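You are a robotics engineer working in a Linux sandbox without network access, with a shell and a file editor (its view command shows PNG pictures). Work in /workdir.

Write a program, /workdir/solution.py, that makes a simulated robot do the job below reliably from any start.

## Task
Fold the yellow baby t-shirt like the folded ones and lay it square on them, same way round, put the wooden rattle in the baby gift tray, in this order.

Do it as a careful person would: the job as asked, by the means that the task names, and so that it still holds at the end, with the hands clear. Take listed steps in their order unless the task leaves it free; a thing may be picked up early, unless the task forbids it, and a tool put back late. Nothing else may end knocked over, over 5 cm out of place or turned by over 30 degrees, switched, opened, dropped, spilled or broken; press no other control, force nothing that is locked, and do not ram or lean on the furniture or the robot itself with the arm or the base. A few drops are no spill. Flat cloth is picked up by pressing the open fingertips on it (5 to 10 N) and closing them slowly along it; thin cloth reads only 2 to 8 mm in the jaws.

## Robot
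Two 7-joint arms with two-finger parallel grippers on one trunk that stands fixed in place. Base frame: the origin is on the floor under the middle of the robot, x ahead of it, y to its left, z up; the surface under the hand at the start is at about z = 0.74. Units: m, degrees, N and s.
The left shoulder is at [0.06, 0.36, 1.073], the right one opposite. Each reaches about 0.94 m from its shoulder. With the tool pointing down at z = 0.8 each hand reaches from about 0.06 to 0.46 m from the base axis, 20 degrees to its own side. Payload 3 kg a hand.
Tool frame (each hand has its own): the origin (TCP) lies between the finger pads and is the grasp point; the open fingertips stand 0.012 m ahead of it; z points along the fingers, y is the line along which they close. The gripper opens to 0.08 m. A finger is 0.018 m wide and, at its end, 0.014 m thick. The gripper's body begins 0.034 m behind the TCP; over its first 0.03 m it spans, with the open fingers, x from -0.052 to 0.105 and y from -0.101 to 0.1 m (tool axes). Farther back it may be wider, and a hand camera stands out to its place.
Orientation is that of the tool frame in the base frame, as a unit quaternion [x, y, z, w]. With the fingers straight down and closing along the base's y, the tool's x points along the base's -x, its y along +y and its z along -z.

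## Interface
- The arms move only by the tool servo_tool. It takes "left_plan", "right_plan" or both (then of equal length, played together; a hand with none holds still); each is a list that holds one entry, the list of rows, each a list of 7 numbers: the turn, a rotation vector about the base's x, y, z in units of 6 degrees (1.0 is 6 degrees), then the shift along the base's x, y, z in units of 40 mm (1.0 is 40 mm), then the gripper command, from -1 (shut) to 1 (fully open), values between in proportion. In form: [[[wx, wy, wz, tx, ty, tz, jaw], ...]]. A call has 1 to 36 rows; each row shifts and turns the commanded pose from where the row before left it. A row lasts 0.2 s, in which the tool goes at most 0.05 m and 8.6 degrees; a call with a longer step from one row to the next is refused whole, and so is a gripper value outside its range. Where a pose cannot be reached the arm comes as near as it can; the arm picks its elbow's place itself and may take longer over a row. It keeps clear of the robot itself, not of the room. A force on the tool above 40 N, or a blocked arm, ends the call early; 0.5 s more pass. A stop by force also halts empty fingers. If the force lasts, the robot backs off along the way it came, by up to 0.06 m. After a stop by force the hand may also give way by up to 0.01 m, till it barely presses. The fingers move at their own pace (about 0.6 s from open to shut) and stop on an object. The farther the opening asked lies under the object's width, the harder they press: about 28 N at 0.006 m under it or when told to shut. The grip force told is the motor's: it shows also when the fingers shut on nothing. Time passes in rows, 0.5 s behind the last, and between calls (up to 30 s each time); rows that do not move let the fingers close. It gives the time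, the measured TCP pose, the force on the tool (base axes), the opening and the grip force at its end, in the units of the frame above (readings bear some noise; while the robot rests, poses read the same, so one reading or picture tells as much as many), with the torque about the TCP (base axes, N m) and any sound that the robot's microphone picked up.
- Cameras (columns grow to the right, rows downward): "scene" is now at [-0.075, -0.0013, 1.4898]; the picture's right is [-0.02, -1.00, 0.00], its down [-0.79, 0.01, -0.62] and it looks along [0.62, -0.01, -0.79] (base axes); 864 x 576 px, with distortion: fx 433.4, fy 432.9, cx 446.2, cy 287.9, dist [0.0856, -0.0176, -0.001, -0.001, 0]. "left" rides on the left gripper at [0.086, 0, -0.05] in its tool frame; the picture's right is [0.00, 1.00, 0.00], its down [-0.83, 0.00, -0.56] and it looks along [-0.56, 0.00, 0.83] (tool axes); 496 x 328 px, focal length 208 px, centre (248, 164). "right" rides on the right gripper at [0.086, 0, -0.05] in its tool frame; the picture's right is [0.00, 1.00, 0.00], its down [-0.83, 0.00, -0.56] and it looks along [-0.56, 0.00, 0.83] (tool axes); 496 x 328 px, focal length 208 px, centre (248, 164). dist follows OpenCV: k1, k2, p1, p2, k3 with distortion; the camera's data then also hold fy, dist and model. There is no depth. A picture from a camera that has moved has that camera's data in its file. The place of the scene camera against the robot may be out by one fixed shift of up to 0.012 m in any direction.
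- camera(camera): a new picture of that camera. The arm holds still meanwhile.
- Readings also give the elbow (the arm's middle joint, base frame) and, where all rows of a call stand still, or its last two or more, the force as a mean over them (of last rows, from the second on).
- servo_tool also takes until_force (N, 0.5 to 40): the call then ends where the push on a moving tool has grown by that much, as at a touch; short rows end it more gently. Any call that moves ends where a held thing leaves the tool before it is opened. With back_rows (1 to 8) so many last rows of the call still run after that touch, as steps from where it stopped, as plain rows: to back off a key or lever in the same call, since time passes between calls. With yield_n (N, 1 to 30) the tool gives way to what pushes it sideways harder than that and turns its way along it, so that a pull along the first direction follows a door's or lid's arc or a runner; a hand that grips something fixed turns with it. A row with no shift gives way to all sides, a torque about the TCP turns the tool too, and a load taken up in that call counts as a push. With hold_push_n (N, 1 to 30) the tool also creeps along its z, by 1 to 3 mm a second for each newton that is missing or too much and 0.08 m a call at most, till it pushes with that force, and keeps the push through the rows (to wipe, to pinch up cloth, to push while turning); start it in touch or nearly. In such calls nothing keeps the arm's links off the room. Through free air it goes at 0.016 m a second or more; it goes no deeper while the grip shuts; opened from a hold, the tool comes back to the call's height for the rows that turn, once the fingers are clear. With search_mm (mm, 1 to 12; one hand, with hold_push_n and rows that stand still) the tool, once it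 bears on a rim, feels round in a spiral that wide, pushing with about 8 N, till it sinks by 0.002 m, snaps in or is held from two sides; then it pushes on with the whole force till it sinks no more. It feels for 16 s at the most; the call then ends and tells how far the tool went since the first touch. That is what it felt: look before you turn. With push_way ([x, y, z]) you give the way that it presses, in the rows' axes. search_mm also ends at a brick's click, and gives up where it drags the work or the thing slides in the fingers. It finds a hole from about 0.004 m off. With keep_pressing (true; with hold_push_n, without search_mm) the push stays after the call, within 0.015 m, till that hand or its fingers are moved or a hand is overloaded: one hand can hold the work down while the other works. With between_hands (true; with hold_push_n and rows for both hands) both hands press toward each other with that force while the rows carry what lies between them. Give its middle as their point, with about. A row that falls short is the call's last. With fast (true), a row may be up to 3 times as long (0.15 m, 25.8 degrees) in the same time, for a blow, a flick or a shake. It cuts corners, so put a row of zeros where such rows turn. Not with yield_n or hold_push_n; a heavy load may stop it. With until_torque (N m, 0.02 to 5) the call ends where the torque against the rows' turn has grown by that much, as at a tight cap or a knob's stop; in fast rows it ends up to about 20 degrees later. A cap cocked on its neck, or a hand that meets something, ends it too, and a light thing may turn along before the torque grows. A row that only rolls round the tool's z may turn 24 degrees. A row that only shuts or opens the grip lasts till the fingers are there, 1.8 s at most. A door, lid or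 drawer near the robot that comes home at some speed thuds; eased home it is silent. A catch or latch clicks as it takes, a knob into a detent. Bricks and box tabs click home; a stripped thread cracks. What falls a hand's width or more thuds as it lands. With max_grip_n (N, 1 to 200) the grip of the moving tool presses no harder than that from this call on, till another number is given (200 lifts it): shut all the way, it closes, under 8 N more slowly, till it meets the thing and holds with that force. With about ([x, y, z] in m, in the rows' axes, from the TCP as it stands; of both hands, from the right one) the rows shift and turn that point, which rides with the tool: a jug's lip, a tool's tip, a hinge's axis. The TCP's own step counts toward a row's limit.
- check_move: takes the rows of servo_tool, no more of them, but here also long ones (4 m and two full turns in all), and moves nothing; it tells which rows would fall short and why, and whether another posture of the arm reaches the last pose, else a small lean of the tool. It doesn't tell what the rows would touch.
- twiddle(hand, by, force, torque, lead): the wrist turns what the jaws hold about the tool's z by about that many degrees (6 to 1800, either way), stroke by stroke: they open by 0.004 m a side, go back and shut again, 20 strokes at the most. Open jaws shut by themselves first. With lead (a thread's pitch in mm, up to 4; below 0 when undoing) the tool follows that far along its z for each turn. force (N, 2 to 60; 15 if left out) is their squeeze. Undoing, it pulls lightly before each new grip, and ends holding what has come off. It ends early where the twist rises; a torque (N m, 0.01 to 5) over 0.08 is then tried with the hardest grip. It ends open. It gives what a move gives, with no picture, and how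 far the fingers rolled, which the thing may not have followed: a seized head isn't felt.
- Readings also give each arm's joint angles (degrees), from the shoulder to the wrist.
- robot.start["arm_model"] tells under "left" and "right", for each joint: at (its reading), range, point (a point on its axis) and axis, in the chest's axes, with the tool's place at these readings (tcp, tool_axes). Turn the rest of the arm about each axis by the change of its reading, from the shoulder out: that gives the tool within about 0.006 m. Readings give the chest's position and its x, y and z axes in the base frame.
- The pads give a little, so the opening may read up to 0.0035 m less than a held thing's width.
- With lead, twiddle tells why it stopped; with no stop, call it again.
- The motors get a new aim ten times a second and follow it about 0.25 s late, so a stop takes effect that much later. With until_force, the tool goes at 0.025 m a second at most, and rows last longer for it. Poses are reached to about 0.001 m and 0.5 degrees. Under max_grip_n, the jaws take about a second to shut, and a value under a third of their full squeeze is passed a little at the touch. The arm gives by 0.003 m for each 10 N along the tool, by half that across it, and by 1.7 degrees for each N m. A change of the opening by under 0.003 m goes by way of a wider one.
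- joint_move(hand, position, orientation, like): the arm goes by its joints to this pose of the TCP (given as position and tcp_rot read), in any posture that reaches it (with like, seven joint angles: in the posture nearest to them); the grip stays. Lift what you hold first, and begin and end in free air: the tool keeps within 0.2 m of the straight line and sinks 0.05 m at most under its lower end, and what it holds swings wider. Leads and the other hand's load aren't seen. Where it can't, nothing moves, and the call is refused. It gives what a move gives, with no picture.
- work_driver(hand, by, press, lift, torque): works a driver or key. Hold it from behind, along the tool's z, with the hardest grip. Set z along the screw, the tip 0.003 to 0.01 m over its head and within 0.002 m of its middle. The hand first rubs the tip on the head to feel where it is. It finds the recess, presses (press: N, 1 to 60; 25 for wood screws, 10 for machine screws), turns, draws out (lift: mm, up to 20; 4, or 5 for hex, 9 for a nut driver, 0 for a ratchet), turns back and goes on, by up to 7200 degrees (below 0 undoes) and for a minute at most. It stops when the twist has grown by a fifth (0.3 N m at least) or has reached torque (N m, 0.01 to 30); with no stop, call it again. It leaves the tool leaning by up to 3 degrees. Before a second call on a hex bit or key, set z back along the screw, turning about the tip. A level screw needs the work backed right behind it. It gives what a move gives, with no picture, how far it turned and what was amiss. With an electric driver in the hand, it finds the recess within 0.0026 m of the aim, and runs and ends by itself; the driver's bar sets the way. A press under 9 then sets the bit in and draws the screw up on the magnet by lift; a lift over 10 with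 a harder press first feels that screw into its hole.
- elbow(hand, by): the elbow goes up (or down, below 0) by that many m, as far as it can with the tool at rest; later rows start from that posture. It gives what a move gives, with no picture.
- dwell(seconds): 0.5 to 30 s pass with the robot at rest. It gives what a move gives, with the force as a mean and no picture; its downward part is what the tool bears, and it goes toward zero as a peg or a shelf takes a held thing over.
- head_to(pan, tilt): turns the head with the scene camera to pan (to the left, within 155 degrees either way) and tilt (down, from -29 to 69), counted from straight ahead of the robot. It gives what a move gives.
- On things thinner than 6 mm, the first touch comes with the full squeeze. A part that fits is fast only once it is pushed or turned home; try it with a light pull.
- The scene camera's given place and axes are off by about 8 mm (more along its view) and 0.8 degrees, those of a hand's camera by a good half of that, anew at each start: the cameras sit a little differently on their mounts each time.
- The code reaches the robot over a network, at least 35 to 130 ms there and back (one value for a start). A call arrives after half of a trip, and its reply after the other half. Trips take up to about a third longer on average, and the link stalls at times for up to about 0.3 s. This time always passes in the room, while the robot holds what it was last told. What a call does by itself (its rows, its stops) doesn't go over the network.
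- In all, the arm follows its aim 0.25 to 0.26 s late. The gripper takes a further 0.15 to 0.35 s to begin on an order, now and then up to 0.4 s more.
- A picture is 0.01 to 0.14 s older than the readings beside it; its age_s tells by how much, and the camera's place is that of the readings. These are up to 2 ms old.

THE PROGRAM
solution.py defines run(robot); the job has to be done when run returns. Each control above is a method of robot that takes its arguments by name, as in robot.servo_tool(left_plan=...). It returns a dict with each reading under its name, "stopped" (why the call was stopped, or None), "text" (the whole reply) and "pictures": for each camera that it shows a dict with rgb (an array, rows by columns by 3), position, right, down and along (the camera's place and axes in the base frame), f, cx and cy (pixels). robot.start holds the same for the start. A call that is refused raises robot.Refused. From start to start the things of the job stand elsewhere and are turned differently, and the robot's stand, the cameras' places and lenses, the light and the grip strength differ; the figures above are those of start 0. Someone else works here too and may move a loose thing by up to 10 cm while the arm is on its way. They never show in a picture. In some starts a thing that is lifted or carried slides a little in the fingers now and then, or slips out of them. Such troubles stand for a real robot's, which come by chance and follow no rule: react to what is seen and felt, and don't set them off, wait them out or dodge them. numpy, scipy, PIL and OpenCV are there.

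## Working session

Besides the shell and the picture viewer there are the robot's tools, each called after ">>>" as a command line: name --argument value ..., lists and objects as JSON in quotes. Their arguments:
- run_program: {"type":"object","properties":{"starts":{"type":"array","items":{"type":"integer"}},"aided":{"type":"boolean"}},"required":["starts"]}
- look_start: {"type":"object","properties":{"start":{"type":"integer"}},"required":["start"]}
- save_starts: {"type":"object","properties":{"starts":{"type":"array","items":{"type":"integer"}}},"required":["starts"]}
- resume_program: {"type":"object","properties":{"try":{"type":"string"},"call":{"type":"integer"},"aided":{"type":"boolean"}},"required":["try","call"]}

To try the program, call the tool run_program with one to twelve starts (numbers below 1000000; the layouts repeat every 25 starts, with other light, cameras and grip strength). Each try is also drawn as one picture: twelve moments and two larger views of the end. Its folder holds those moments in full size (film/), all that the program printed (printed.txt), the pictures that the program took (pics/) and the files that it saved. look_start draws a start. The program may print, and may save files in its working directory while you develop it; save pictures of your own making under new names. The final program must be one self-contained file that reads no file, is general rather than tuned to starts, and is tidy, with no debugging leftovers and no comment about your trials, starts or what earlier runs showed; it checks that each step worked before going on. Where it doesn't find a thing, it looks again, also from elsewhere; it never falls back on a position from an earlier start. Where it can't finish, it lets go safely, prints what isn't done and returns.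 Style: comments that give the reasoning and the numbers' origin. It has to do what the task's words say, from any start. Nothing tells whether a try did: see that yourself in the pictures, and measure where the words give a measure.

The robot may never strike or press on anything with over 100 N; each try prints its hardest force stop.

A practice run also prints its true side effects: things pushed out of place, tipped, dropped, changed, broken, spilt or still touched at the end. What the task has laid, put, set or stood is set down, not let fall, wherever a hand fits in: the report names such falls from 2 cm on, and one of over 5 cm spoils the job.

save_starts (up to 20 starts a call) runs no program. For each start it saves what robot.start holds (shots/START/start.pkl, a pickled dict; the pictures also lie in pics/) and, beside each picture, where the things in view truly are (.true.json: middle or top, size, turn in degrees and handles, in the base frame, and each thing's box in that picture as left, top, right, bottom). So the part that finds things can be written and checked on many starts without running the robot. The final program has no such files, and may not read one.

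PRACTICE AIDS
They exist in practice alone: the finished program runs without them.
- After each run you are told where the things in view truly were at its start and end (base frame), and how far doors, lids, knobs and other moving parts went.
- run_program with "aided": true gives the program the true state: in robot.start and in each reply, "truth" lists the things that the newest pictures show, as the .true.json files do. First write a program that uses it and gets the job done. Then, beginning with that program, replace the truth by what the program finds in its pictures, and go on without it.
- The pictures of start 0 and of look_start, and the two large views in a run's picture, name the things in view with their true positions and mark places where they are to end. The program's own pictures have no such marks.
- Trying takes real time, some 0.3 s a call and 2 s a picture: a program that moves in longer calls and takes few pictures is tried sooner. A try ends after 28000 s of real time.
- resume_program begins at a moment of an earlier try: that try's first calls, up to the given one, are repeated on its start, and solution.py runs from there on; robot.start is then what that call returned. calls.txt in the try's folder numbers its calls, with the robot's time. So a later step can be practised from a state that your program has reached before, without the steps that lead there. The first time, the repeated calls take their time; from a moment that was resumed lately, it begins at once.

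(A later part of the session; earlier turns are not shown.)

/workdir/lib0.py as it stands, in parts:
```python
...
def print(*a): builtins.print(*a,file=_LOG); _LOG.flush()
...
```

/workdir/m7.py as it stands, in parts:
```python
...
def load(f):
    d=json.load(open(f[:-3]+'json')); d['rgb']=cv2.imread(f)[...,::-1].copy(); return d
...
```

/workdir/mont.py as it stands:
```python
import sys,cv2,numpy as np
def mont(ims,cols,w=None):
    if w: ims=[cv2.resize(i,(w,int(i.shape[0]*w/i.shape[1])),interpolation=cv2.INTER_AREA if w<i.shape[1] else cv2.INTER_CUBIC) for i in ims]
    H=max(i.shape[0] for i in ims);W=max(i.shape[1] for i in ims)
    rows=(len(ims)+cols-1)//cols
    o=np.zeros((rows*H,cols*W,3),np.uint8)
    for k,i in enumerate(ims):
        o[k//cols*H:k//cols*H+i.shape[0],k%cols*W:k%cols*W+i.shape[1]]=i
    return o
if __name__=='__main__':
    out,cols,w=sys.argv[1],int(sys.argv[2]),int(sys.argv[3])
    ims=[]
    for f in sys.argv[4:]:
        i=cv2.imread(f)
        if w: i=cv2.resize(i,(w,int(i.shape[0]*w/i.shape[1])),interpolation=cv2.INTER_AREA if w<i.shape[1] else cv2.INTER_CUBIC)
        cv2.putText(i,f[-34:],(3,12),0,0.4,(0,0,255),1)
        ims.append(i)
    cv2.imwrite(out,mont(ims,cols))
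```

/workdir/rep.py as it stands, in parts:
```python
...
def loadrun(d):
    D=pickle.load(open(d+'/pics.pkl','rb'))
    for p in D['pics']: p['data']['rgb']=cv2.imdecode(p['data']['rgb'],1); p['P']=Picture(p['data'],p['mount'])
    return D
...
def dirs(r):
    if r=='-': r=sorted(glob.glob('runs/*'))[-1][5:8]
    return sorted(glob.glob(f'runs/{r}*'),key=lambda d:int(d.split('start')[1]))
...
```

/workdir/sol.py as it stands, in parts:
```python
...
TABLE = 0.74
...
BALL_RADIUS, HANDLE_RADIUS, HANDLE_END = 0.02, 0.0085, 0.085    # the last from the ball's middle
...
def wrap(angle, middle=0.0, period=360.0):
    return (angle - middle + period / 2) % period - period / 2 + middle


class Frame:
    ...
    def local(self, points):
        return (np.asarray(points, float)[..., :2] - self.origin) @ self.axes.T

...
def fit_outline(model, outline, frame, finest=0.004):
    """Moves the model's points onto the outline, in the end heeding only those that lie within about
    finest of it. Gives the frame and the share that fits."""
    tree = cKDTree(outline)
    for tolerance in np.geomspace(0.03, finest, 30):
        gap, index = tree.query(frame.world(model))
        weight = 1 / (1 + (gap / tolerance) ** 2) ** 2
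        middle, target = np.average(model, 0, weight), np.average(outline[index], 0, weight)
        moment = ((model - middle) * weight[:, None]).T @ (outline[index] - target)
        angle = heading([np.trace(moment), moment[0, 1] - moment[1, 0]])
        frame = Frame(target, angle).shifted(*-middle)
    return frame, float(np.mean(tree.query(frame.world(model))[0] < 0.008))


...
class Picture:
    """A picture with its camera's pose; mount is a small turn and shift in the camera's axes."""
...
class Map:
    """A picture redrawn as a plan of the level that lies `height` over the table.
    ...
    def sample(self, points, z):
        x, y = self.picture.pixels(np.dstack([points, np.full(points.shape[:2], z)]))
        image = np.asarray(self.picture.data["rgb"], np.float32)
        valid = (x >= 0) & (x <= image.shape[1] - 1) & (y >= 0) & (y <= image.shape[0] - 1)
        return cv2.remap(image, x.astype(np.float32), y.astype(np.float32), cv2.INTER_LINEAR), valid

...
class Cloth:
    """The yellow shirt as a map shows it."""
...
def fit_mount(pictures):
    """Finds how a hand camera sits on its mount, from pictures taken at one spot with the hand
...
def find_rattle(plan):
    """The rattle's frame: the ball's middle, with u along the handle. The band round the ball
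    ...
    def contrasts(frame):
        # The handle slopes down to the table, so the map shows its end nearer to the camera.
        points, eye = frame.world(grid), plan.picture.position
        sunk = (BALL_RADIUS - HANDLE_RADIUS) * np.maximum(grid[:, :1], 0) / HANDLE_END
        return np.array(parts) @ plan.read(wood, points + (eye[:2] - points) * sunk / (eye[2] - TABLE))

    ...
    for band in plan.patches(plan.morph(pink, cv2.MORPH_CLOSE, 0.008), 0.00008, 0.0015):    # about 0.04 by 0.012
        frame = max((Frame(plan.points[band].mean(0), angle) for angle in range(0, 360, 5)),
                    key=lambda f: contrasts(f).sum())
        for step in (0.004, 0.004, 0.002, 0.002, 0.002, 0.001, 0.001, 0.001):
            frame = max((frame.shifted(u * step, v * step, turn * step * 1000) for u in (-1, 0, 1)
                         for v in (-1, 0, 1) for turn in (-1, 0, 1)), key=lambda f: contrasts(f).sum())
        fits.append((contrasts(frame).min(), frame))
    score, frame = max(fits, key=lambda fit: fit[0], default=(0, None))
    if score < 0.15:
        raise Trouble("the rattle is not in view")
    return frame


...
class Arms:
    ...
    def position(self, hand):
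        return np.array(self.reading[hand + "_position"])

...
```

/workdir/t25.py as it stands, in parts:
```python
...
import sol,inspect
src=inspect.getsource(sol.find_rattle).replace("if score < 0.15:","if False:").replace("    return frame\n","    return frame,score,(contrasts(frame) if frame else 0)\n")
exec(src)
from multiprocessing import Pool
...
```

>>> run_program --starts '[15,16,17,18,19,20,21,22,23,24]' --aided false

```text
start 15: the program ran to its end; ended at 280 s after 136 calls; force stops 0; side effects: none; picture: runs/053_start15/film.png
truly, at the start (base frame, m): yellow baby t-shirt middle [0.456, -0.089, 0.761], its own corners (two of the hem, then the upper outer ends) [[0.391, -0.165, 0.742], [0.442, -0.153, 0.761], [0.545, -0.173, 0.743], [0.423, 0.005, 0.741]], the middle of its top edge [0.541, -0.122, 0.748], 27% lying open; wooden rattle middle [0.736, 0.202, 0.76], turned 148.0 degrees; tray top [0.473, 0.196, 0.745], turned -81.0 degrees; folded baby t-shirt middle [0.528, 0.203, 0.775], turned -80.0 degrees; folded baby t-shirt middle [0.529, 0.209, 0.755], turned -81.0 degrees; long lavender rose middle [0.646, 0.418, 0.754], turned 180.0 degrees; baby gift tray middle [0.473, 0.196, 0.751], turned -81.0 degrees; long lavender rose middle [0.646, 0.507, 0.754], turned 180.0 degrees; short lavender rose middle [0.524, 0.462, 0.754], turned 0.0 degrees; short lavender rose middle [0.525, 0.552, 0.754], turned 0.0 degrees; handle peg middle [0.515, -0.481, 0.771], turned -90.0 degrees; short lavender rose middle [0.525, 0.612, 0.754], turned 0.0 degrees
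truly, at the end (base frame, m): yellow baby t-shirt middle [0.519, 0.204, 0.798], its own corners (two of the hem, then the upper outer ends) [[0.592, 0.247, 0.792], [0.598, 0.163, 0.793], [0.55, 0.248, 0.809], [0.56, 0.171, 0.799]], the middle of its top edge [0.605, 0.215, 0.791], 27% lying open; wooden rattle middle [0.347, 0.184, 0.765], turned 100.0 degrees; tray top [0.473, 0.196, 0.745], turned -81.0 degrees; handle peg middle [0.515, -0.481, 0.771], turned -90.0 degrees; handle peg middle [0.515, -0.529, 0.771], turned -90.0 degrees; long lavender rose middle [0.646, 0.507, 0.754], turned 180.0 degrees; peg block middle [0.515, -0.505, 0.757], turned -90.0 degrees; long lavender rose middle [0.646, 0.418, 0.754], turned 180.0 degrees; short divider middle [0.625, -0.505, 0.768], turned 0.0 degrees; short lavender rose middle [0.524, 0.462, 0.754], turned 0.0 degrees; short lavender rose middle [0.525, 0.552, 0.754], turned 0.0 degrees; short lavender rose middle [0.525, 0.612, 0.754], turned 0.0 degrees; eight-sided vase middle [0.5, 0.79, 0.84], turned -68.0 degrees; long divider middle [0.7, -0.469, 0.768], turned 0.0 degrees; short divider middle [0.7, -0.541, 0.768], turned 0.0 degrees; short lavender rose middle [0.525, 0.672, 0.754], turned 0.0 degrees

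start 16: the program ran to its end; ended at 340 s after 171 calls; force stops 0; side effects: none; picture: runs/053_start16/film.png
truly, at the start (base frame, m): yellow baby t-shirt middle [0.478, -0.203, 0.761], its own corners (two of the hem, then the upper outer ends) [[0.406, -0.273, 0.742], [0.458, -0.265, 0.761], [0.559, -0.294, 0.743], [0.453, -0.106, 0.741]], the middle of its top edge [0.56, -0.243, 0.748], 27% lying open; wooden rattle middle [0.83, -0.116, 0.76], turned -175.0 degrees; tray top [0.52, 0.071, 0.745], turned -88.0 degrees; folded baby t-shirt middle [0.575, 0.071, 0.775], turned -88.0 degrees; folded baby t-shirt middle [0.577, 0.072, 0.755], turned -89.0 degrees; short lavender rose middle [0.574, 0.312, 0.754], turned 0.0 degrees; long lavender rose middle [0.696, 0.268, 0.754], turned 180.0 degrees; baby gift tray middle [0.52, 0.071, 0.751], turned -88.0 degrees; long lavender rose middle [0.696, 0.357, 0.754], turned 180.0 degrees; short lavender rose middle [0.574, 0.402, 0.754], turned 0.0 degrees; handle peg middle [0.565, -0.631, 0.771], turned -90.0 degrees
truly, at the end (base frame, m): yellow baby t-shirt middle [0.569, 0.069, 0.8], its own corners (two of the hem, then the upper outer ends) [[0.64, 0.124, 0.796], [0.629, 0.001, 0.793], [0.565, 0.035, 0.804], [0.612, 0.049, 0.792]], the middle of its top edge [0.661, 0.072, 0.787], 30% lying open; wooden rattle middle [0.83, -0.116, 0.76], turned -175.0 degrees; tray top [0.52, 0.071, 0.745], turned -88.0 degrees; eight-sided vase middle [0.55, 0.64, 0.84], turned -68.0 degrees; handle peg middle [0.565, -0.631, 0.771], turned -90.0 degrees; stem grid middle [0.392, 0.64, 0.774], turned -68.0 degrees; long lavender rose middle [0.696, 0.357, 0.754], turned 180.0 degrees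; handle peg middle [0.565, -0.679, 0.771], turned -90.0 degrees; peg block middle [0.565, -0.655, 0.757], turned -90.0 degrees; short lavender rose middle [0.575, 0.522, 0.754], turned 0.0 degrees; short lavender rose middle [0.574, 0.462, 0.754], turned 0.0 degrees; short lavender rose middle [0.574, 0.402, 0.754], turned 0.0 degrees; long lavender rose middle [0.696, 0.268, 0.754], turned 180.0 degrees; short divider middle [0.675, -0.655, 0.768], turned 0.0 degrees; short lavender rose middle [0.574, 0.312, 0.754], turned 0.0 degrees; long divider middle [0.75, -0.619, 0.768], turned 0.0 degrees
Not done: the rattle is not in the tray (the rattle has been moved).

start 17: the program ran to its end; ended at 295 s after 141 calls; force stops 0; side effects: none; picture: runs/053_start17/film.png
truly, at the start (base frame, m): yellow baby t-shirt middle [0.44, -0.208, 0.761], its own corners (two of the hem, then the upper outer ends) [[0.404, -0.302, 0.742], [0.448, -0.273, 0.761], [0.553, -0.258, 0.743], [0.378, -0.13, 0.741]], the middle of its top edge [0.532, -0.211, 0.748], 27% lying open; wooden rattle middle [0.796, 0.118, 0.76], turned -77.0 degrees; tray top [0.451, 0.103, 0.745], turned -92.0 degrees; long lavender rose middle [0.646, 0.318, 0.754], turned 180.0 degrees; short lavender rose middle [0.524, 0.362, 0.754], turned 0.0 degrees; folded baby t-shirt middle [0.506, 0.099, 0.775], turned -92.0 degrees; long lavender rose middle [0.646, 0.407, 0.754], turned 180.0 degrees; folded baby t-shirt middle [0.506, 0.098, 0.755], turned -93.0 degrees; short lavender rose middle [0.524, 0.452, 0.754], turned 0.0 degrees; baby gift tray middle [0.451, 0.103, 0.751], turned -92.0 degrees; short lavender rose middle [0.524, 0.512, 0.754], turned 0.0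 degrees; handle peg middle [0.515, -0.581, 0.771], turned -90.0 degrees; short lavender rose middle [0.524, 0.572, 0.754], turned 0.0 degrees; long divider middle [0.7, -0.569, 0.768], turned 0.0 degrees; short divider middle [0.625, -0.605, 0.768], turned 0.0 degrees
truly, at the end (base frame, m): yellow baby t-shirt middle [0.5, 0.101, 0.801], its own corners (two of the hem, then the upper outer ends) [[0.557, 0.132, 0.79], [0.544, 0.045, 0.794], [0.533, 0.152, 0.812], [0.535, 0.054, 0.808]], the middle of its top edge [0.588, 0.09, 0.787], 26% lying open; wooden rattle middle [0.327, 0.106, 0.765], turned -92.0 degrees; tray top [0.451, 0.103, 0.745], turned -92.0 degrees; handle peg middle [0.515, -0.581, 0.771], turned -90.0 degrees; eight-sided vase middle [0.5, 0.69, 0.84], turned -67.0 degrees; handle peg middle [0.515, -0.629, 0.771], turned -90.0 degrees; long lavender rose middle [0.646, 0.407, 0.754], turned 180.0 degrees; peg block middle [0.515, -0.605, 0.757], turned -90.0 degrees; short lavender rose middle [0.524, 0.512, 0.754], turned 0.0 degrees; short lavender rose middle [0.524, 0.452, 0.754], turned 0.0 degrees; short lavender rose middle [0.524, 0.572, 0.754], turned 0.0 degrees; short divider middle [0.625, -0.605, 0.768], turned 0.0 degrees; long lavender rose middle [0.646, 0.318, 0.754], turned 180.0 degrees; stem grid middle [0.342, 0.69, 0.774], turned -67.0 degrees; short lavender rose middle [0.524, 0.362, 0.754], turned 0.0 degrees; long divider middle [0.7, -0.569, 0.768], turned 0.0 degrees

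start 18: the program ran to its end; ended at 291 s after 138 calls; force stops 0; side effects: none; picture: runs/053_start18/film.png
truly, at the start (base frame, m): yellow baby t-shirt middle [0.426, -0.135, 0.761], its own corners (two of the hem, then the upper outer ends) [[0.343, -0.191, 0.742], [0.396, -0.193, 0.761], [0.49, -0.241, 0.743], [0.42, -0.036, 0.741]], the middle of its top edge [0.5, -0.19, 0.748], 27% lying open; wooden rattle middle [0.814, 0.113, 0.76], turned 22.0 degrees; tray top [0.445, 0.075, 0.745], turned -93.0 degrees; long lavender rose middle [0.646, 0.318, 0.754], turned 180.0 degrees; short lavender rose middle [0.524, 0.362, 0.754], turned 0.0 degrees; folded baby t-shirt middle [0.499, 0.071, 0.775], turned -93.0 degrees; long lavender rose middle [0.646, 0.407, 0.754], turned 180.0 degrees; folded baby t-shirt middle [0.499, 0.068, 0.755], turned -94.0 degrees; short lavender rose middle [0.524, 0.452, 0.754], turned 0.0 degrees; baby gift tray middle [0.445, 0.075, 0.751], turned -93.0 degrees; handle peg middle [0.515, -0.581, 0.771], turned -90.0 degrees; long divider middle [0.7, -0.569, 0.768], turned 0.0 degrees; short lavender rose middle [0.525, 0.512, 0.754], turned 0.0 degrees; peg block middle [0.515, -0.605, 0.757], turned -90.0 degrees; short divider middle [0.625, -0.605, 0.768], turned 0.0 degrees; handle peg middle [0.515, -0.629, 0.771], turned -90.0 degrees
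truly, at the end (base frame, m): yellow baby t-shirt middle [0.496, 0.074, 0.799], its own corners (two of the hem, then the upper outer ends) [[0.581, 0.141, 0.798], [0.545, 0.017, 0.798], [0.547, 0.106, 0.803], [0.533, 0.042, 0.794]], the middle of its top edge [0.586, 0.072, 0.787], 29% lying open; wooden rattle middle [0.318, 0.085, 0.765], turned -94.0 degrees; tray top [0.445, 0.075, 0.745], turned -93.0 degrees; handle peg middle [0.515, -0.581, 0.771], turned -90.0 degrees; eight-sided vase middle [0.5, 0.69, 0.84], turned -68.0 degrees; handle peg middle [0.515, -0.629, 0.771], turned -90.0 degrees; long lavender rose middle [0.646, 0.407, 0.754], turned 180.0 degrees; peg block middle [0.515, -0.605, 0.757], turned -90.0 degrees; short lavender rose middle [0.525, 0.512, 0.754], turned 0.0 degrees; short lavender rose middle [0.524, 0.452, 0.754], turned 0.0 degrees; short lavender rose middle [0.525, 0.572, 0.754], turned 0.0 degrees; short divider middle [0.625, -0.605, 0.768], turned 0.0 degrees; long lavender rose middle [0.646, 0.318, 0.754], turned 180.0 degrees; stem grid middle [0.342, 0.69, 0.774], turned -68.0 degrees; short lavender rose middle [0.524, 0.362, 0.754], turned 0.0 degrees; long divider middle [0.7, -0.569, 0.768], turned 0.0 degrees

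start 19: the program ran to its end; ended at 277 s after 137 calls; force stops 0; side effects: none; picture: runs/053_start19/film.png
truly, at the start (base frame, m): yellow baby t-shirt middle [0.584, -0.189, 0.761], its own corners (two of the hem, then the upper outer ends) [[0.522, -0.268, 0.742], [0.573, -0.253, 0.761], [0.677, -0.269, 0.743], [0.547, -0.096, 0.741]], the middle of its top edge [0.671, -0.218, 0.748], 26% lying open; wooden rattle middle [0.814, 0.085, 0.76], turned -175.0 degrees; tray top [0.504, 0.13, 0.745], turned -103.0 degrees; folded baby t-shirt middle [0.557, 0.116, 0.775], turned -103.0 degrees; folded baby t-shirt middle [0.556, 0.108, 0.755], turned -104.0 degrees; long lavender rose middle [0.696, 0.318, 0.754], turned 180.0 degrees; short lavender rose middle [0.574, 0.362, 0.754], turned 0.0 degrees; baby gift tray middle [0.504, 0.13, 0.751], turned -103.0 degrees; long lavender rose middle [0.696, 0.407, 0.754], turned 180.0 degrees; short lavender rose middle [0.574, 0.452, 0.754], turned 0.0 degrees; handle peg middle [0.565, -0.581, 0.771], turned -90.0 degrees; short lavender rose middle [0.575, 0.512, 0.754], turned 0.0 degrees
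truly, at the end (base frame, m): yellow baby t-shirt middle [0.547, 0.12, 0.798], its own corners (two of the hem, then the upper outer ends) [[0.636, 0.134, 0.791], [0.613, 0.061, 0.796], [0.585, 0.162, 0.805], [0.572, 0.072, 0.797]], the middle of its top edge [0.632, 0.105, 0.794], 26% lying open; wooden rattle middle [0.384, 0.168, 0.765], turned 76.0 degrees; tray top [0.504, 0.13, 0.745], turned -103.0 degrees; handle peg middle [0.565, -0.581, 0.771], turned -90.0 degrees; eight-sided vase middle [0.55, 0.69, 0.84], turned -68.0 degrees; handle peg middle [0.565, -0.629, 0.771], turned -90.0 degrees; long lavender rose middle [0.696, 0.407, 0.754], turned 180.0 degrees; peg block middle [0.565, -0.605, 0.757], turned -90.0 degrees; stem grid middle [0.392, 0.69, 0.774], turned -68.0 degrees; long lavender rose middle [0.696, 0.318, 0.754], turned 180.0 degrees; short lavender rose middle [0.575, 0.512, 0.754], turned 0.0 degrees; short lavender rose middle [0.574, 0.452, 0.754], turned 0.0 degrees; short lavender rose middle [0.575, 0.572, 0.754], turned 0.0 degrees; short divider middle [0.675, -0.605, 0.768], turned 0.0 degrees; short lavender rose middle [0.574, 0.362, 0.754], turned 0.0 degrees; long divider middle [0.75, -0.569, 0.768], turned 0.0 degrees

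start 20: the program ran to its end; ended at 280 s after 136 calls; force stops 0; side effects: none; picture: runs/053_start20/film.png
truly, at the start (base frame, m): yellow baby t-shirt middle [0.532, -0.139, 0.761], its own corners (two of the hem, then the upper outer ends) [[0.458, -0.207, 0.742], [0.51, -0.2, 0.761], [0.611, -0.232, 0.743], [0.509, -0.041, 0.741]], the middle of its top edge [0.613, -0.181, 0.748], 27% lying open; wooden rattle middle [0.744, 0.18, 0.76], turned 142.0 degrees; tray top [0.484, 0.182, 0.745], turned -89.0 degrees; long lavender rose middle [0.646, 0.368, 0.754], turned 180.0 degrees; folded baby t-shirt middle [0.539, 0.182, 0.775], turned -89.0 degrees; folded baby t-shirt middle [0.539, 0.182, 0.755], turned -90.0 degrees; baby gift tray middle [0.484, 0.182, 0.751], turned -89.0 degrees; long lavender rose middle [0.646, 0.457, 0.754], turned 180.0 degrees; short lavender rose middle [0.524, 0.412, 0.754], turned 0.0 degrees; short lavender rose middle [0.524, 0.502, 0.754], turned 0.0 degrees; short lavender rose middle [0.525, 0.562, 0.754], turned 0.0 degrees; handle peg middle [0.515, -0.531, 0.771], turned -90.0 degrees; short lavender rose middle [0.525, 0.622, 0.754], turned 0.0 degrees
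truly, at the end (base frame, m): yellow baby t-shirt middle [0.529, 0.182, 0.8], its own corners (two of the hem, then the upper outer ends) [[0.607, 0.233, 0.792], [0.593, 0.149, 0.794], [0.563, 0.216, 0.804], [0.568, 0.147, 0.801]], the middle of its top edge [0.622, 0.178, 0.787], 27% lying open; wooden rattle middle [0.357, 0.185, 0.765], turned 92.0 degrees; tray top [0.484, 0.182, 0.745], turned -89.0 degrees; handle peg middle [0.515, -0.531, 0.771], turned -90.0 degrees; handle peg middle [0.515, -0.579, 0.771], turned -90.0 degrees; long lavender rose middle [0.646, 0.457, 0.754], turned 180.0 degrees; peg block middle [0.515, -0.555, 0.757], turned -90.0 degrees; long lavender rose middle [0.646, 0.368, 0.754], turned 180.0 degrees; short divider middle [0.625, -0.555, 0.768], turned 0.0 degrees; short lavender rose middle [0.524, 0.502, 0.754], turned 0.0 degrees; eight-sided vase middle [0.5, 0.74, 0.84], turned -68.0 degrees; short lavender rose middle [0.525, 0.562, 0.754], turned 0.0 degrees; short lavender rose middle [0.524, 0.412, 0.754], turned 0.0 degrees; short lavender rose middle [0.525, 0.622, 0.754], turned 0.0 degrees; long divider middle [0.7, -0.519, 0.768], turned 0.0 degrees; short divider middle [0.7, -0.591, 0.768], turned 0.0 degrees

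start 21: the program ran to its end; ended at 307 s after 152 calls; force stops 0; side effects: none; picture: runs/053_start21/film.png
truly, at the start (base frame, m): yellow baby t-shirt middle [0.435, -0.192, 0.761], its own corners (two of the hem, then the upper outer ends) [[0.377, -0.274, 0.742], [0.427, -0.257, 0.761], [0.532, -0.267, 0.743], [0.393, -0.101, 0.741]], the middle of its top edge [0.523, -0.217, 0.748], 27% lying open; wooden rattle middle [0.728, 0.015, 0.76], turned 70.0 degrees; tray top [0.475, 0.033, 0.745], turned -84.0 degrees; folded baby t-shirt middle [0.53, 0.037, 0.775], turned -84.0 degrees; long lavender rose middle [0.646, 0.218, 0.754], turned 180.0 degrees; folded baby t-shirt middle [0.532, 0.04, 0.755], turned -85.0 degrees; baby gift tray middle [0.475, 0.033, 0.751], turned -84.0 degrees; short lavender rose middle [0.524, 0.262, 0.754], turned 0.0 degrees; long lavender rose middle [0.646, 0.307, 0.754], turned 180.0 degrees; short lavender rose middle [0.524, 0.352, 0.754], turned 0.0 degrees; short lavender rose middle [0.524, 0.412, 0.754], turned 0.0 degrees; short lavender rose middle [0.524, 0.472, 0.754], turned 0.0 degrees
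truly, at the end (base frame, m): yellow baby t-shirt middle [0.521, 0.04, 0.8], its own corners (two of the hem, then the upper outer ends) [[0.59, 0.071, 0.793], [0.592, 0.018, 0.798], [0.534, 0.105, 0.799], [0.554, 0.002, 0.802]], the middle of its top edge [0.608, 0.046, 0.788], 26% lying open; wooden rattle middle [0.351, 0.03, 0.765], turned 96.0 degrees; tray top [0.475, 0.033, 0.745], turned -84.0 degrees; eight-sided vase middle [0.5, 0.59, 0.84], turned -68.0 degrees; stem grid middle [0.342, 0.59, 0.774], turned -68.0 degrees; handle peg middle [0.515, -0.681, 0.771], turned -90.0 degrees; short lavender rose middle [0.524, 0.472, 0.754], turned 0.0 degrees; short lavender rose middle [0.524, 0.412, 0.754], turned 0.0 degrees; long lavender rose middle [0.646, 0.307, 0.754], turned 180.0 degrees; handle peg middle [0.515, -0.729, 0.771], turned -90.0 degrees; peg block middle [0.515, -0.705, 0.757], turned -90.0 degrees; short lavender rose middle [0.524, 0.352, 0.754], turned 0.0 degrees; short divider middle [0.625, -0.705, 0.768], turned 0.0 degrees; bow collar middle [0.68, 0.59, 0.755], turned 90.0 degrees; long lavender rose middle [0.646, 0.218, 0.754], turned 180.0 degrees; short lavender rose middle [0.524, 0.262, 0.754], turned 0.0 degrees

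start 22: the program ran to its end; ended at 298 s after 138 calls; force stops 0; side effects: none; picture: runs/053_start22/film.png
truly, at the start (base frame, m): yellow baby t-shirt middle [0.503, -0.175, 0.761], its own corners (two of the hem, then the upper outer ends) [[0.422, -0.233, 0.742], [0.474, -0.233, 0.761], [0.57, -0.279, 0.743], [0.495, -0.076, 0.741]], the middle of its top edge [0.578, -0.228, 0.748], 27% lying open; wooden rattle middle [0.733, 0.012, 0.76], turned 42.0 degrees; tray top [0.453, 0.136, 0.745], turned -78.0 degrees; folded baby t-shirt middle [0.507, 0.145, 0.775], turned -78.0 degrees; long lavender rose middle [0.646, 0.318, 0.754], turned 180.0 degrees; folded baby t-shirt middle [0.508, 0.151, 0.755], turned -79.0 degrees; short lavender rose middle [0.524, 0.362, 0.754], turned 0.0 degrees; baby gift tray middle [0.453, 0.136, 0.751], turned -78.0 degrees; long lavender rose middle [0.646, 0.407, 0.754], turned 180.0 degrees; short lavender rose middle [0.524, 0.452, 0.754], turned 0.0 degrees; short lavender rose middle [0.524, 0.512, 0.754], turned 0.0 degrees; handle peg middle [0.515, -0.581, 0.771], turned -90.0 degrees; long divider middle [0.7, -0.569, 0.768], turned 0.0 degrees
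truly, at the end (base frame, m): yellow baby t-shirt middle [0.506, 0.142, 0.798], its own corners (two of the hem, then the upper outer ends) [[0.575, 0.178, 0.789], [0.566, 0.103, 0.799], [0.546, 0.187, 0.806], [0.55, 0.111, 0.796]], the middle of its top edge [0.596, 0.161, 0.784], 28% lying open; wooden rattle middle [0.332, 0.109, 0.765], turned -77.0 degrees; tray top [0.453, 0.136, 0.745], turned -78.0 degrees; handle peg middle [0.515, -0.581, 0.771], turned -90.0 degrees; eight-sided vase middle [0.5, 0.69, 0.84], turned -67.0 degrees; handle peg middle [0.515, -0.629, 0.771], turned -90.0 degrees; long lavender rose middle [0.646, 0.407, 0.754], turned 180.0 degrees; peg block middle [0.515, -0.605, 0.757], turned -90.0 degrees; short lavender rose middle [0.524, 0.512, 0.754], turned 0.0 degrees; short lavender rose middle [0.524, 0.452, 0.754], turned 0.0 degrees; short lavender rose middle [0.524, 0.572, 0.754], turned 0.0 degrees; short divider middle [0.625, -0.605, 0.768], turned 0.0 degrees; long lavender rose middle [0.646, 0.318, 0.754], turned 180.0 degrees; stem grid middle [0.342, 0.69, 0.774], turned -67.0 degrees; short lavender rose middle [0.524, 0.362, 0.754], turned 0.0 degrees; long divider middle [0.7, -0.569, 0.768], turned 0.0 degrees

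start 23: the program ran to its end; ended at 295 s after 137 calls; force stops 0; side effects: none; picture: runs/053_start23/film.png
truly, at the start (base frame, m): yellow baby t-shirt middle [0.581, -0.119, 0.761], its own corners (two of the hem, then the upper outer ends) [[0.535, -0.208, 0.742], [0.582, -0.185, 0.761], [0.687, -0.181, 0.743], [0.528, -0.035, 0.741]], the middle of its top edge [0.672, -0.133, 0.748], 26% lying open; wooden rattle middle [0.822, 0.124, 0.76], turned 143.0 degrees; tray top [0.526, 0.13, 0.745], turned -92.0 degrees; folded baby t-shirt middle [0.581, 0.127, 0.775], turned -91.0 degrees; folded baby t-shirt middle [0.581, 0.126, 0.755], turned -92.0 degrees; baby gift tray middle [0.526, 0.13, 0.751], turned -92.0 degrees; long lavender rose middle [0.696, 0.368, 0.754], turned 180.0 degrees; short lavender rose middle [0.574, 0.412, 0.754], turned 0.0 degrees; long lavender rose middle [0.696, 0.457, 0.754], turned 180.0 degrees; short lavender rose middle [0.574, 0.502, 0.754], turned 0.0 degrees; handle peg middle [0.565, -0.531, 0.771], turned -90.0 degrees; peg block middle [0.565, -0.555, 0.757], turned -90.0 degrees
truly, at the end (base frame, m): yellow baby t-shirt middle [0.576, 0.12, 0.798], its own corners (two of the hem, then the upper outer ends) [[0.64, 0.171, 0.796], [0.62, 0.062, 0.795], [0.62, 0.154, 0.796], [0.623, 0.084, 0.796]], the middle of its top edge [0.674, 0.091, 0.782], 31% lying open; wooden rattle middle [0.401, 0.147, 0.765], turned 88.0 degrees; tray top [0.526, 0.13, 0.745], turned -92.0 degrees; handle peg middle [0.565, -0.531, 0.771], turned -90.0 degrees; handle peg middle [0.565, -0.579, 0.771], turned -90.0 degrees; long lavender rose middle [0.696, 0.457, 0.754], turned 180.0 degrees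; peg block middle [0.565, -0.555, 0.757], turned -90.0 degrees; long lavender rose middle [0.696, 0.368, 0.754], turned 180.0 degrees; eight-sided vase middle [0.55, 0.74, 0.84], turned -68.0 degrees; short divider middle [0.675, -0.555, 0.768], turned 0.0 degrees; short lavender rose middle [0.574, 0.502, 0.754], turned 0.0 degrees; short lavender rose middle [0.575, 0.562, 0.754], turned 0.0 degrees; short lavender rose middle [0.574, 0.412, 0.754], turned 0.0 degrees; stem grid middle [0.392, 0.74, 0.774], turned -68.0 degrees; short lavender rose middle [0.575, 0.622, 0.754], turned 0.0 degrees; long divider middle [0.75, -0.519, 0.768], turned 0.0 degrees

start 24: the program ran to its end; ended at 292 s after 137 calls; force stops 0; side effects: none; picture: runs/053_start24/film.png
truly, at the start (base frame, m): yellow baby t-shirt middle [0.48, -0.212, 0.761], its own corners (two of the hem, then the upper outer ends) [[0.421, -0.293, 0.742], [0.471, -0.276, 0.761], [0.576, -0.289, 0.743], [0.44, -0.12, 0.741]], the middle of its top edge [0.568, -0.238, 0.748], 27% lying open; wooden rattle middle [0.777, 0.203, 0.76], turned 113.0 degrees; tray top [0.495, 0.085, 0.745], turned -82.0 degrees; eight-sided vase middle [0.55, 0.69, 0.84], turned -67.0 degrees; stem grid middle [0.392, 0.69, 0.774], turned -67.0 degrees; short lavender rose middle [0.574, 0.572, 0.754], turned 0.0 degrees; bow collar middle [0.73, 0.69, 0.755], turned 90.0 degrees; short lavender rose middle [0.574, 0.512, 0.754], turned 0.0 degrees; handle peg middle [0.565, -0.581, 0.771], turned -90.0 degrees; long lavender rose middle [0.696, 0.407, 0.754], turned 180.0 degrees; peg block middle [0.565, -0.605, 0.757], turned -90.0 degrees; handle peg middle [0.565, -0.629, 0.771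], turned -90.0 degrees; short lavender rose middle [0.574, 0.452, 0.754], turned 0.0 degrees; short divider middle [0.675, -0.605, 0.768], turned 0.0 degrees; long divider middle [0.75, -0.569, 0.768], turned 0.0 degrees
truly, at the end (base frame, m): yellow baby t-shirt middle [0.544, 0.092, 0.799], its own corners (two of the hem, then the upper outer ends) [[0.618, 0.142, 0.792], [0.615, 0.049, 0.786], [0.58, 0.127, 0.801], [0.591, 0.063, 0.797]], the middle of its top edge [0.633, 0.102, 0.787], 27% lying open; wooden rattle middle [0.371, 0.076, 0.765], turned 97.0 degrees; tray top [0.495, 0.085, 0.745], turned -82.0 degrees; handle peg middle [0.565, -0.581, 0.771], turned -90.0 degrees; eight-sided vase middle [0.55, 0.69, 0.84], turned -67.0 degrees; handle peg middle [0.565, -0.629, 0.771], turned -90.0 degrees; long lavender rose middle [0.696, 0.407, 0.754], turned 180.0 degrees; peg block middle [0.565, -0.605, 0.757], turned -90.0 degrees; stem grid middle [0.392, 0.69, 0.774], turned -67.0 degrees; long lavender rose middle [0.696, 0.318, 0.754], turned 180.0 degrees; short lavender rose middle [0.574, 0.512, 0.754], turned 0.0 degrees; short lavender rose middle [0.574, 0.452, 0.754], turned 0.0 degrees; short lavender rose middle [0.574, 0.572, 0.754], turned 0.0 degrees; short divider middle [0.675, -0.605, 0.768], turned 0.0 degrees; short lavender rose middle [0.574, 0.362, 0.754], turned 0.0 degrees; long divider middle [0.75, -0.569, 0.768], turned 0.0 degrees
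```

```bash
cd /workdir && python3 m7.py 053; ls runs/053_start16/pics | grep png | tail -18; tail -48 runs/053_start16/calls.txt | tr '\n' ';'
```

```text
053_start15 out 15 d[-1  4] a-1 size [177 182] cover 0.98 flower [-33   7]
053_start16 out 20 d[ 5 -1] a-5 size [186 187] cover 0.99 flower [-24   5]
053_start17 out 8 d[3 3] a-2 size [177 157] cover 0.95 flower [-26   5]
053_start18 out 19 d[4 4] a0 size [183 186] cover 0.98 flower [-27   6]
053_start19 out 15 d[-1  4] a3 size [180 171] cover 0.96 flower [-38   5]
053_start20 out 7 d[1 2] a1 size [181 161] cover 0.98 flower [-29   0]
053_start21 out 5 d[0 7] a-1 size [178 151] cover 0.92 flower [-30   5]
053_start22 out 14 d[ 8 -2] a-3 size [184 166] cover 0.96 flower [-21   2]
053_start23 out 23 d[ 6 -9] a-3 size [195 176] cover 0.97 flower [-18 -15]
053_start24 out 16 d[3 2] a1 size [185 175] cover 0.99 flower [-26   2]
131_left.png
137_right.png
153_left.png
155_scene.png
157_right.png
159_right.png
165_scene.png
167_right.png
169_right.png
175_scene.png
177_right.png
179_right.png
184_scene.png
186_right.png
188_right.png
193_scene.png
195_right.png
197_right.png
124 260.5 s servo_tool;125 260.6 s camera;126 264.9 s servo_tool;127 265.0 s camera;128 269.0 s servo_tool;129 269.1 s camera;130 270.3 s servo_tool;131 270.3 s camera;132 271.5 s servo_tool;133 272.6 s servo_tool;134 275.8 s servo_tool;135 279.4 s servo_tool;136 279.4 s camera;137 283.4 s servo_tool;138 283.5 s camera;139 284.9 s servo_tool;140 284.9 s camera;141 286.1 s servo_tool;142 287.5 s servo_tool;143 291.0 s servo_tool;144 294.6 s servo_tool;145 294.6 s camera;146 298.5 s servo_tool;147 298.6 s camera;148 299.9 s servo_tool;149 300.0 s camera;150 301.2 s servo_tool;151 302.4 s servo_tool;152 306.2 s servo_tool;153 309.7 s servo_tool;154 309.8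 s camera;155 313.6 s servo_tool;156 313.7 s camera;157 315.2 s servo_tool;158 315.3 s camera;159 316.5 s servo_tool;160 317.8 s servo_tool;161 320.8 s servo_tool;162 324.3 s servo_tool;163 324.4 s camera;164 328.2 s servo_tool;165 328.3 s camera;166 329.5 s servo_tool;167 329.5 s camera;168 330.7 s servo_tool;169 332.6 s servo_tool;170 336.6 s servo_tool;171 340.1 s servo_tool;
```

View /workdir/v/c.jpg

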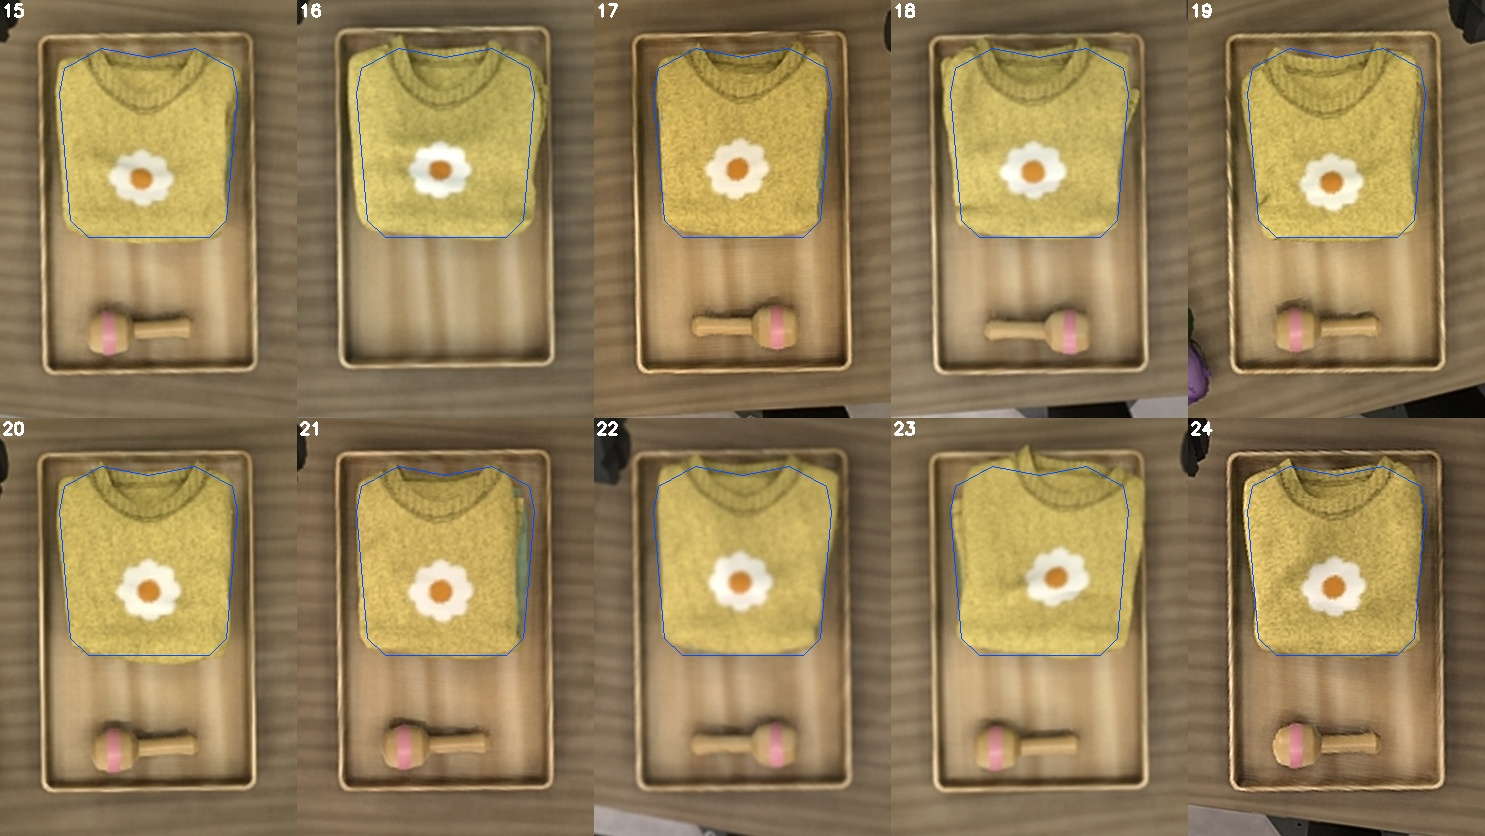

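```bash
cd /workdir && cat > t28.py <<'EOF'
from m7 import *
import inspect,sol
src=inspect.getsource(sol.find_rattle).replace("if score < 0.15:","if False:").replace("    return frame\n","    return frame,score,(contrasts(frame) if frame else 0)\n")
exec(src)
d='runs/053_start16/pics/'
ims=[]
for n in ('157_right','159_right','195_right','197_right'):
    P=Picture(load(d+n+'.png')); ims.append(P.data['rgb'][...,::-1])
    try:
        m=Map(P,BALL_RADIUS,(0.83,-0.116),0.2); r=find_rattle(m); print(n,P.position,P.axes[:,2],m.wood,r[0] and (r[0].origin,r[0].angle),r[1:])
    except Trouble as e: print(n,P.position,P.axes[:,2],e)
cv2.imwrite('v/c.jpg',np.vstack([np.hstack(ims[:2]),np.hstack(ims[2:])]))
EOF
python3 t28.py
```

```text
157_right [ 0.7715 -0.1326  0.9149] [ 0.817   0.1476 -0.5573] [81.86963  70.046875 50.200195] None (0, 0)
159_right [ 0.7752 -0.1321  0.8323] [ 0.8427  0.152  -0.5166] [82.208984 70.       50.09375 ] (array([ 0.81147005, -0.11127173]), 5.0) (np.float64(0.5597503588444207), array([0.55975036, 0.77135542]))
195_right [ 0.7748 -0.1294  0.9157] [ 0.8125  0.1383 -0.5664] [79.02832  67.416504 48.1875  ] None (0, 0)
197_right [ 0.7711 -0.1331  0.829 ] [ 0.8471  0.153  -0.5088] [80.864746 68.95508  49.32422 ] (array([ 0.81237365, -0.10966009]), 4.0) (np.float64(0.6233980427381429), array([0.62339804, 0.73645203]))
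```

View /workdir/v/c.jpg

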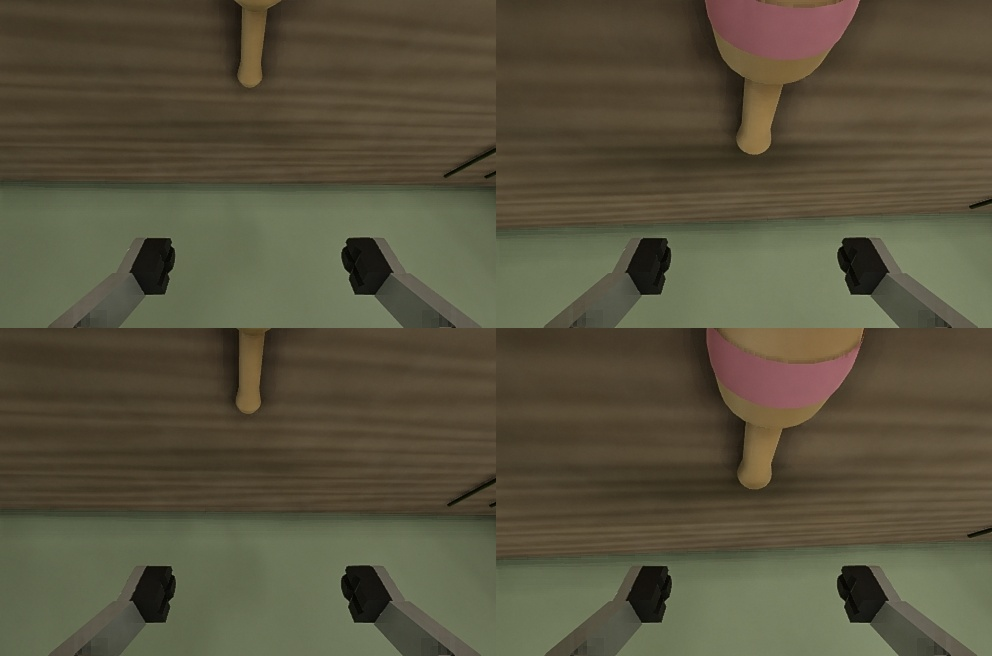

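```bash
cd /workdir && cat > t29.py <<'EOF'
from rep import *
from multiprocessing import Pool
def one(d):
    D=loadrun(d); o=[]
    for p in D['pics']:
        if p['tag']=='rattle' and (p['cam']=='scene' or p['P'].position[2]<1.0):
            t=[t for t in p['truth'] or [] if 'rattle' in t['name']]
            if not t: continue
            t=t[0]
            try: f=find_rattle(Map(p['P'],BALL_RADIUS,t['centre'],0.2,0.002 if p['cam']=='scene' else 0.001))
            except Trouble: o.append('miss'); continue
            o.append('%s %s %3.0f'%(p['cam'][0],np.round(f.local(t['centre'])*1000).astype(int),wrap(f.angle-t['yaw'],0,180)))
    return d[5:]+' '+' | '.join(o)
with Pool(4) as P:
    for l in P.map(one,dirs('048')+dirs('052')[:2]): print(l)
EOF
python3 t29.py; cat > m8.py <<'EOF'
# steps of clean runs: right camera's high views
from m7 import *
rows=[]
for n in sys.argv[2].split(','):
    d='runs/%s_start%s'%(sys.argv[1],n); fs=sorted(glob.glob(d+'/pics/*_right.png'))[1:]
    mount=fit_mount([load(f) for f in fs[:4]]); ims=[]
    for f in fs[7:]:
        P=Picture(load(f),mount)
        if P.position[2]<1.08: continue
        c=Cloth(Map(P,0.008,P.position[:2],0.3)); m=Map(P,0.008,c.middle,0.215,0.00135)
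        im=m.sample(m.points,TABLE+0.008)[0][::-1,::-1,::-1]; im=np.clip(im*(215/np.percentile(im[...,2],95)),0,255).astype(np.uint8).copy()
        cv2.putText(im,n+' '+f[-13:-10],(2,14),0,0.5,(255,255,255),1); ims.append(im)
    rows.append(np.hstack(ims[-6:]))
W=max(r.shape[1] for r in rows); cv2.imwrite('v/c.jpg',np.vstack([np.pad(r,((0,1),(0,W-r.shape[1]),(0,0))) for r in rows]))
EOF
python3 m8.py 053 23,16,18,21
```

```text
048_start25 
048_start27 
048_start301 s [ 23 -16]   3 | l [28  0]  -1 | l [22  0]  -1
048_start303 s [15 -9]   0 | l [26  0]   0 | l [21  0]   0
048_start304 s [ 9 -4]   0 | l [27 -1]   0 | l [26 -1]   0
048_start305 s [ 44 -13]  -4 | l [27  1]   0 | l [27 -1]  -1
048_start306 s [ 40 -16]  -4 | l [27  1]  -1 | l [26  0]   0
048_start308 s [35 10]  -3 | l [34  0]  -1 | l [34  1]   0
048_start309 s [ 0 -3]   0 | l [29  0]   0 | l [26 -1]   1
048_start310 s [ 22 -15]   2 | l [29  0]   0 | l [27  0]   0
048_start312 s [-1  6]   0 | l [30  0]   0 | l [28  0]   0
048_start314 s [11 10]   1 | l [29 -1]   0 | l [28  0]   0
052_start30 s [ 41 -10]  -4 | l [27  1]  -1 | l [25  0]  -1
052_start305 s [ 43 -11]  -4 | l [29  0]  -1 | l [27  0]  -1
```

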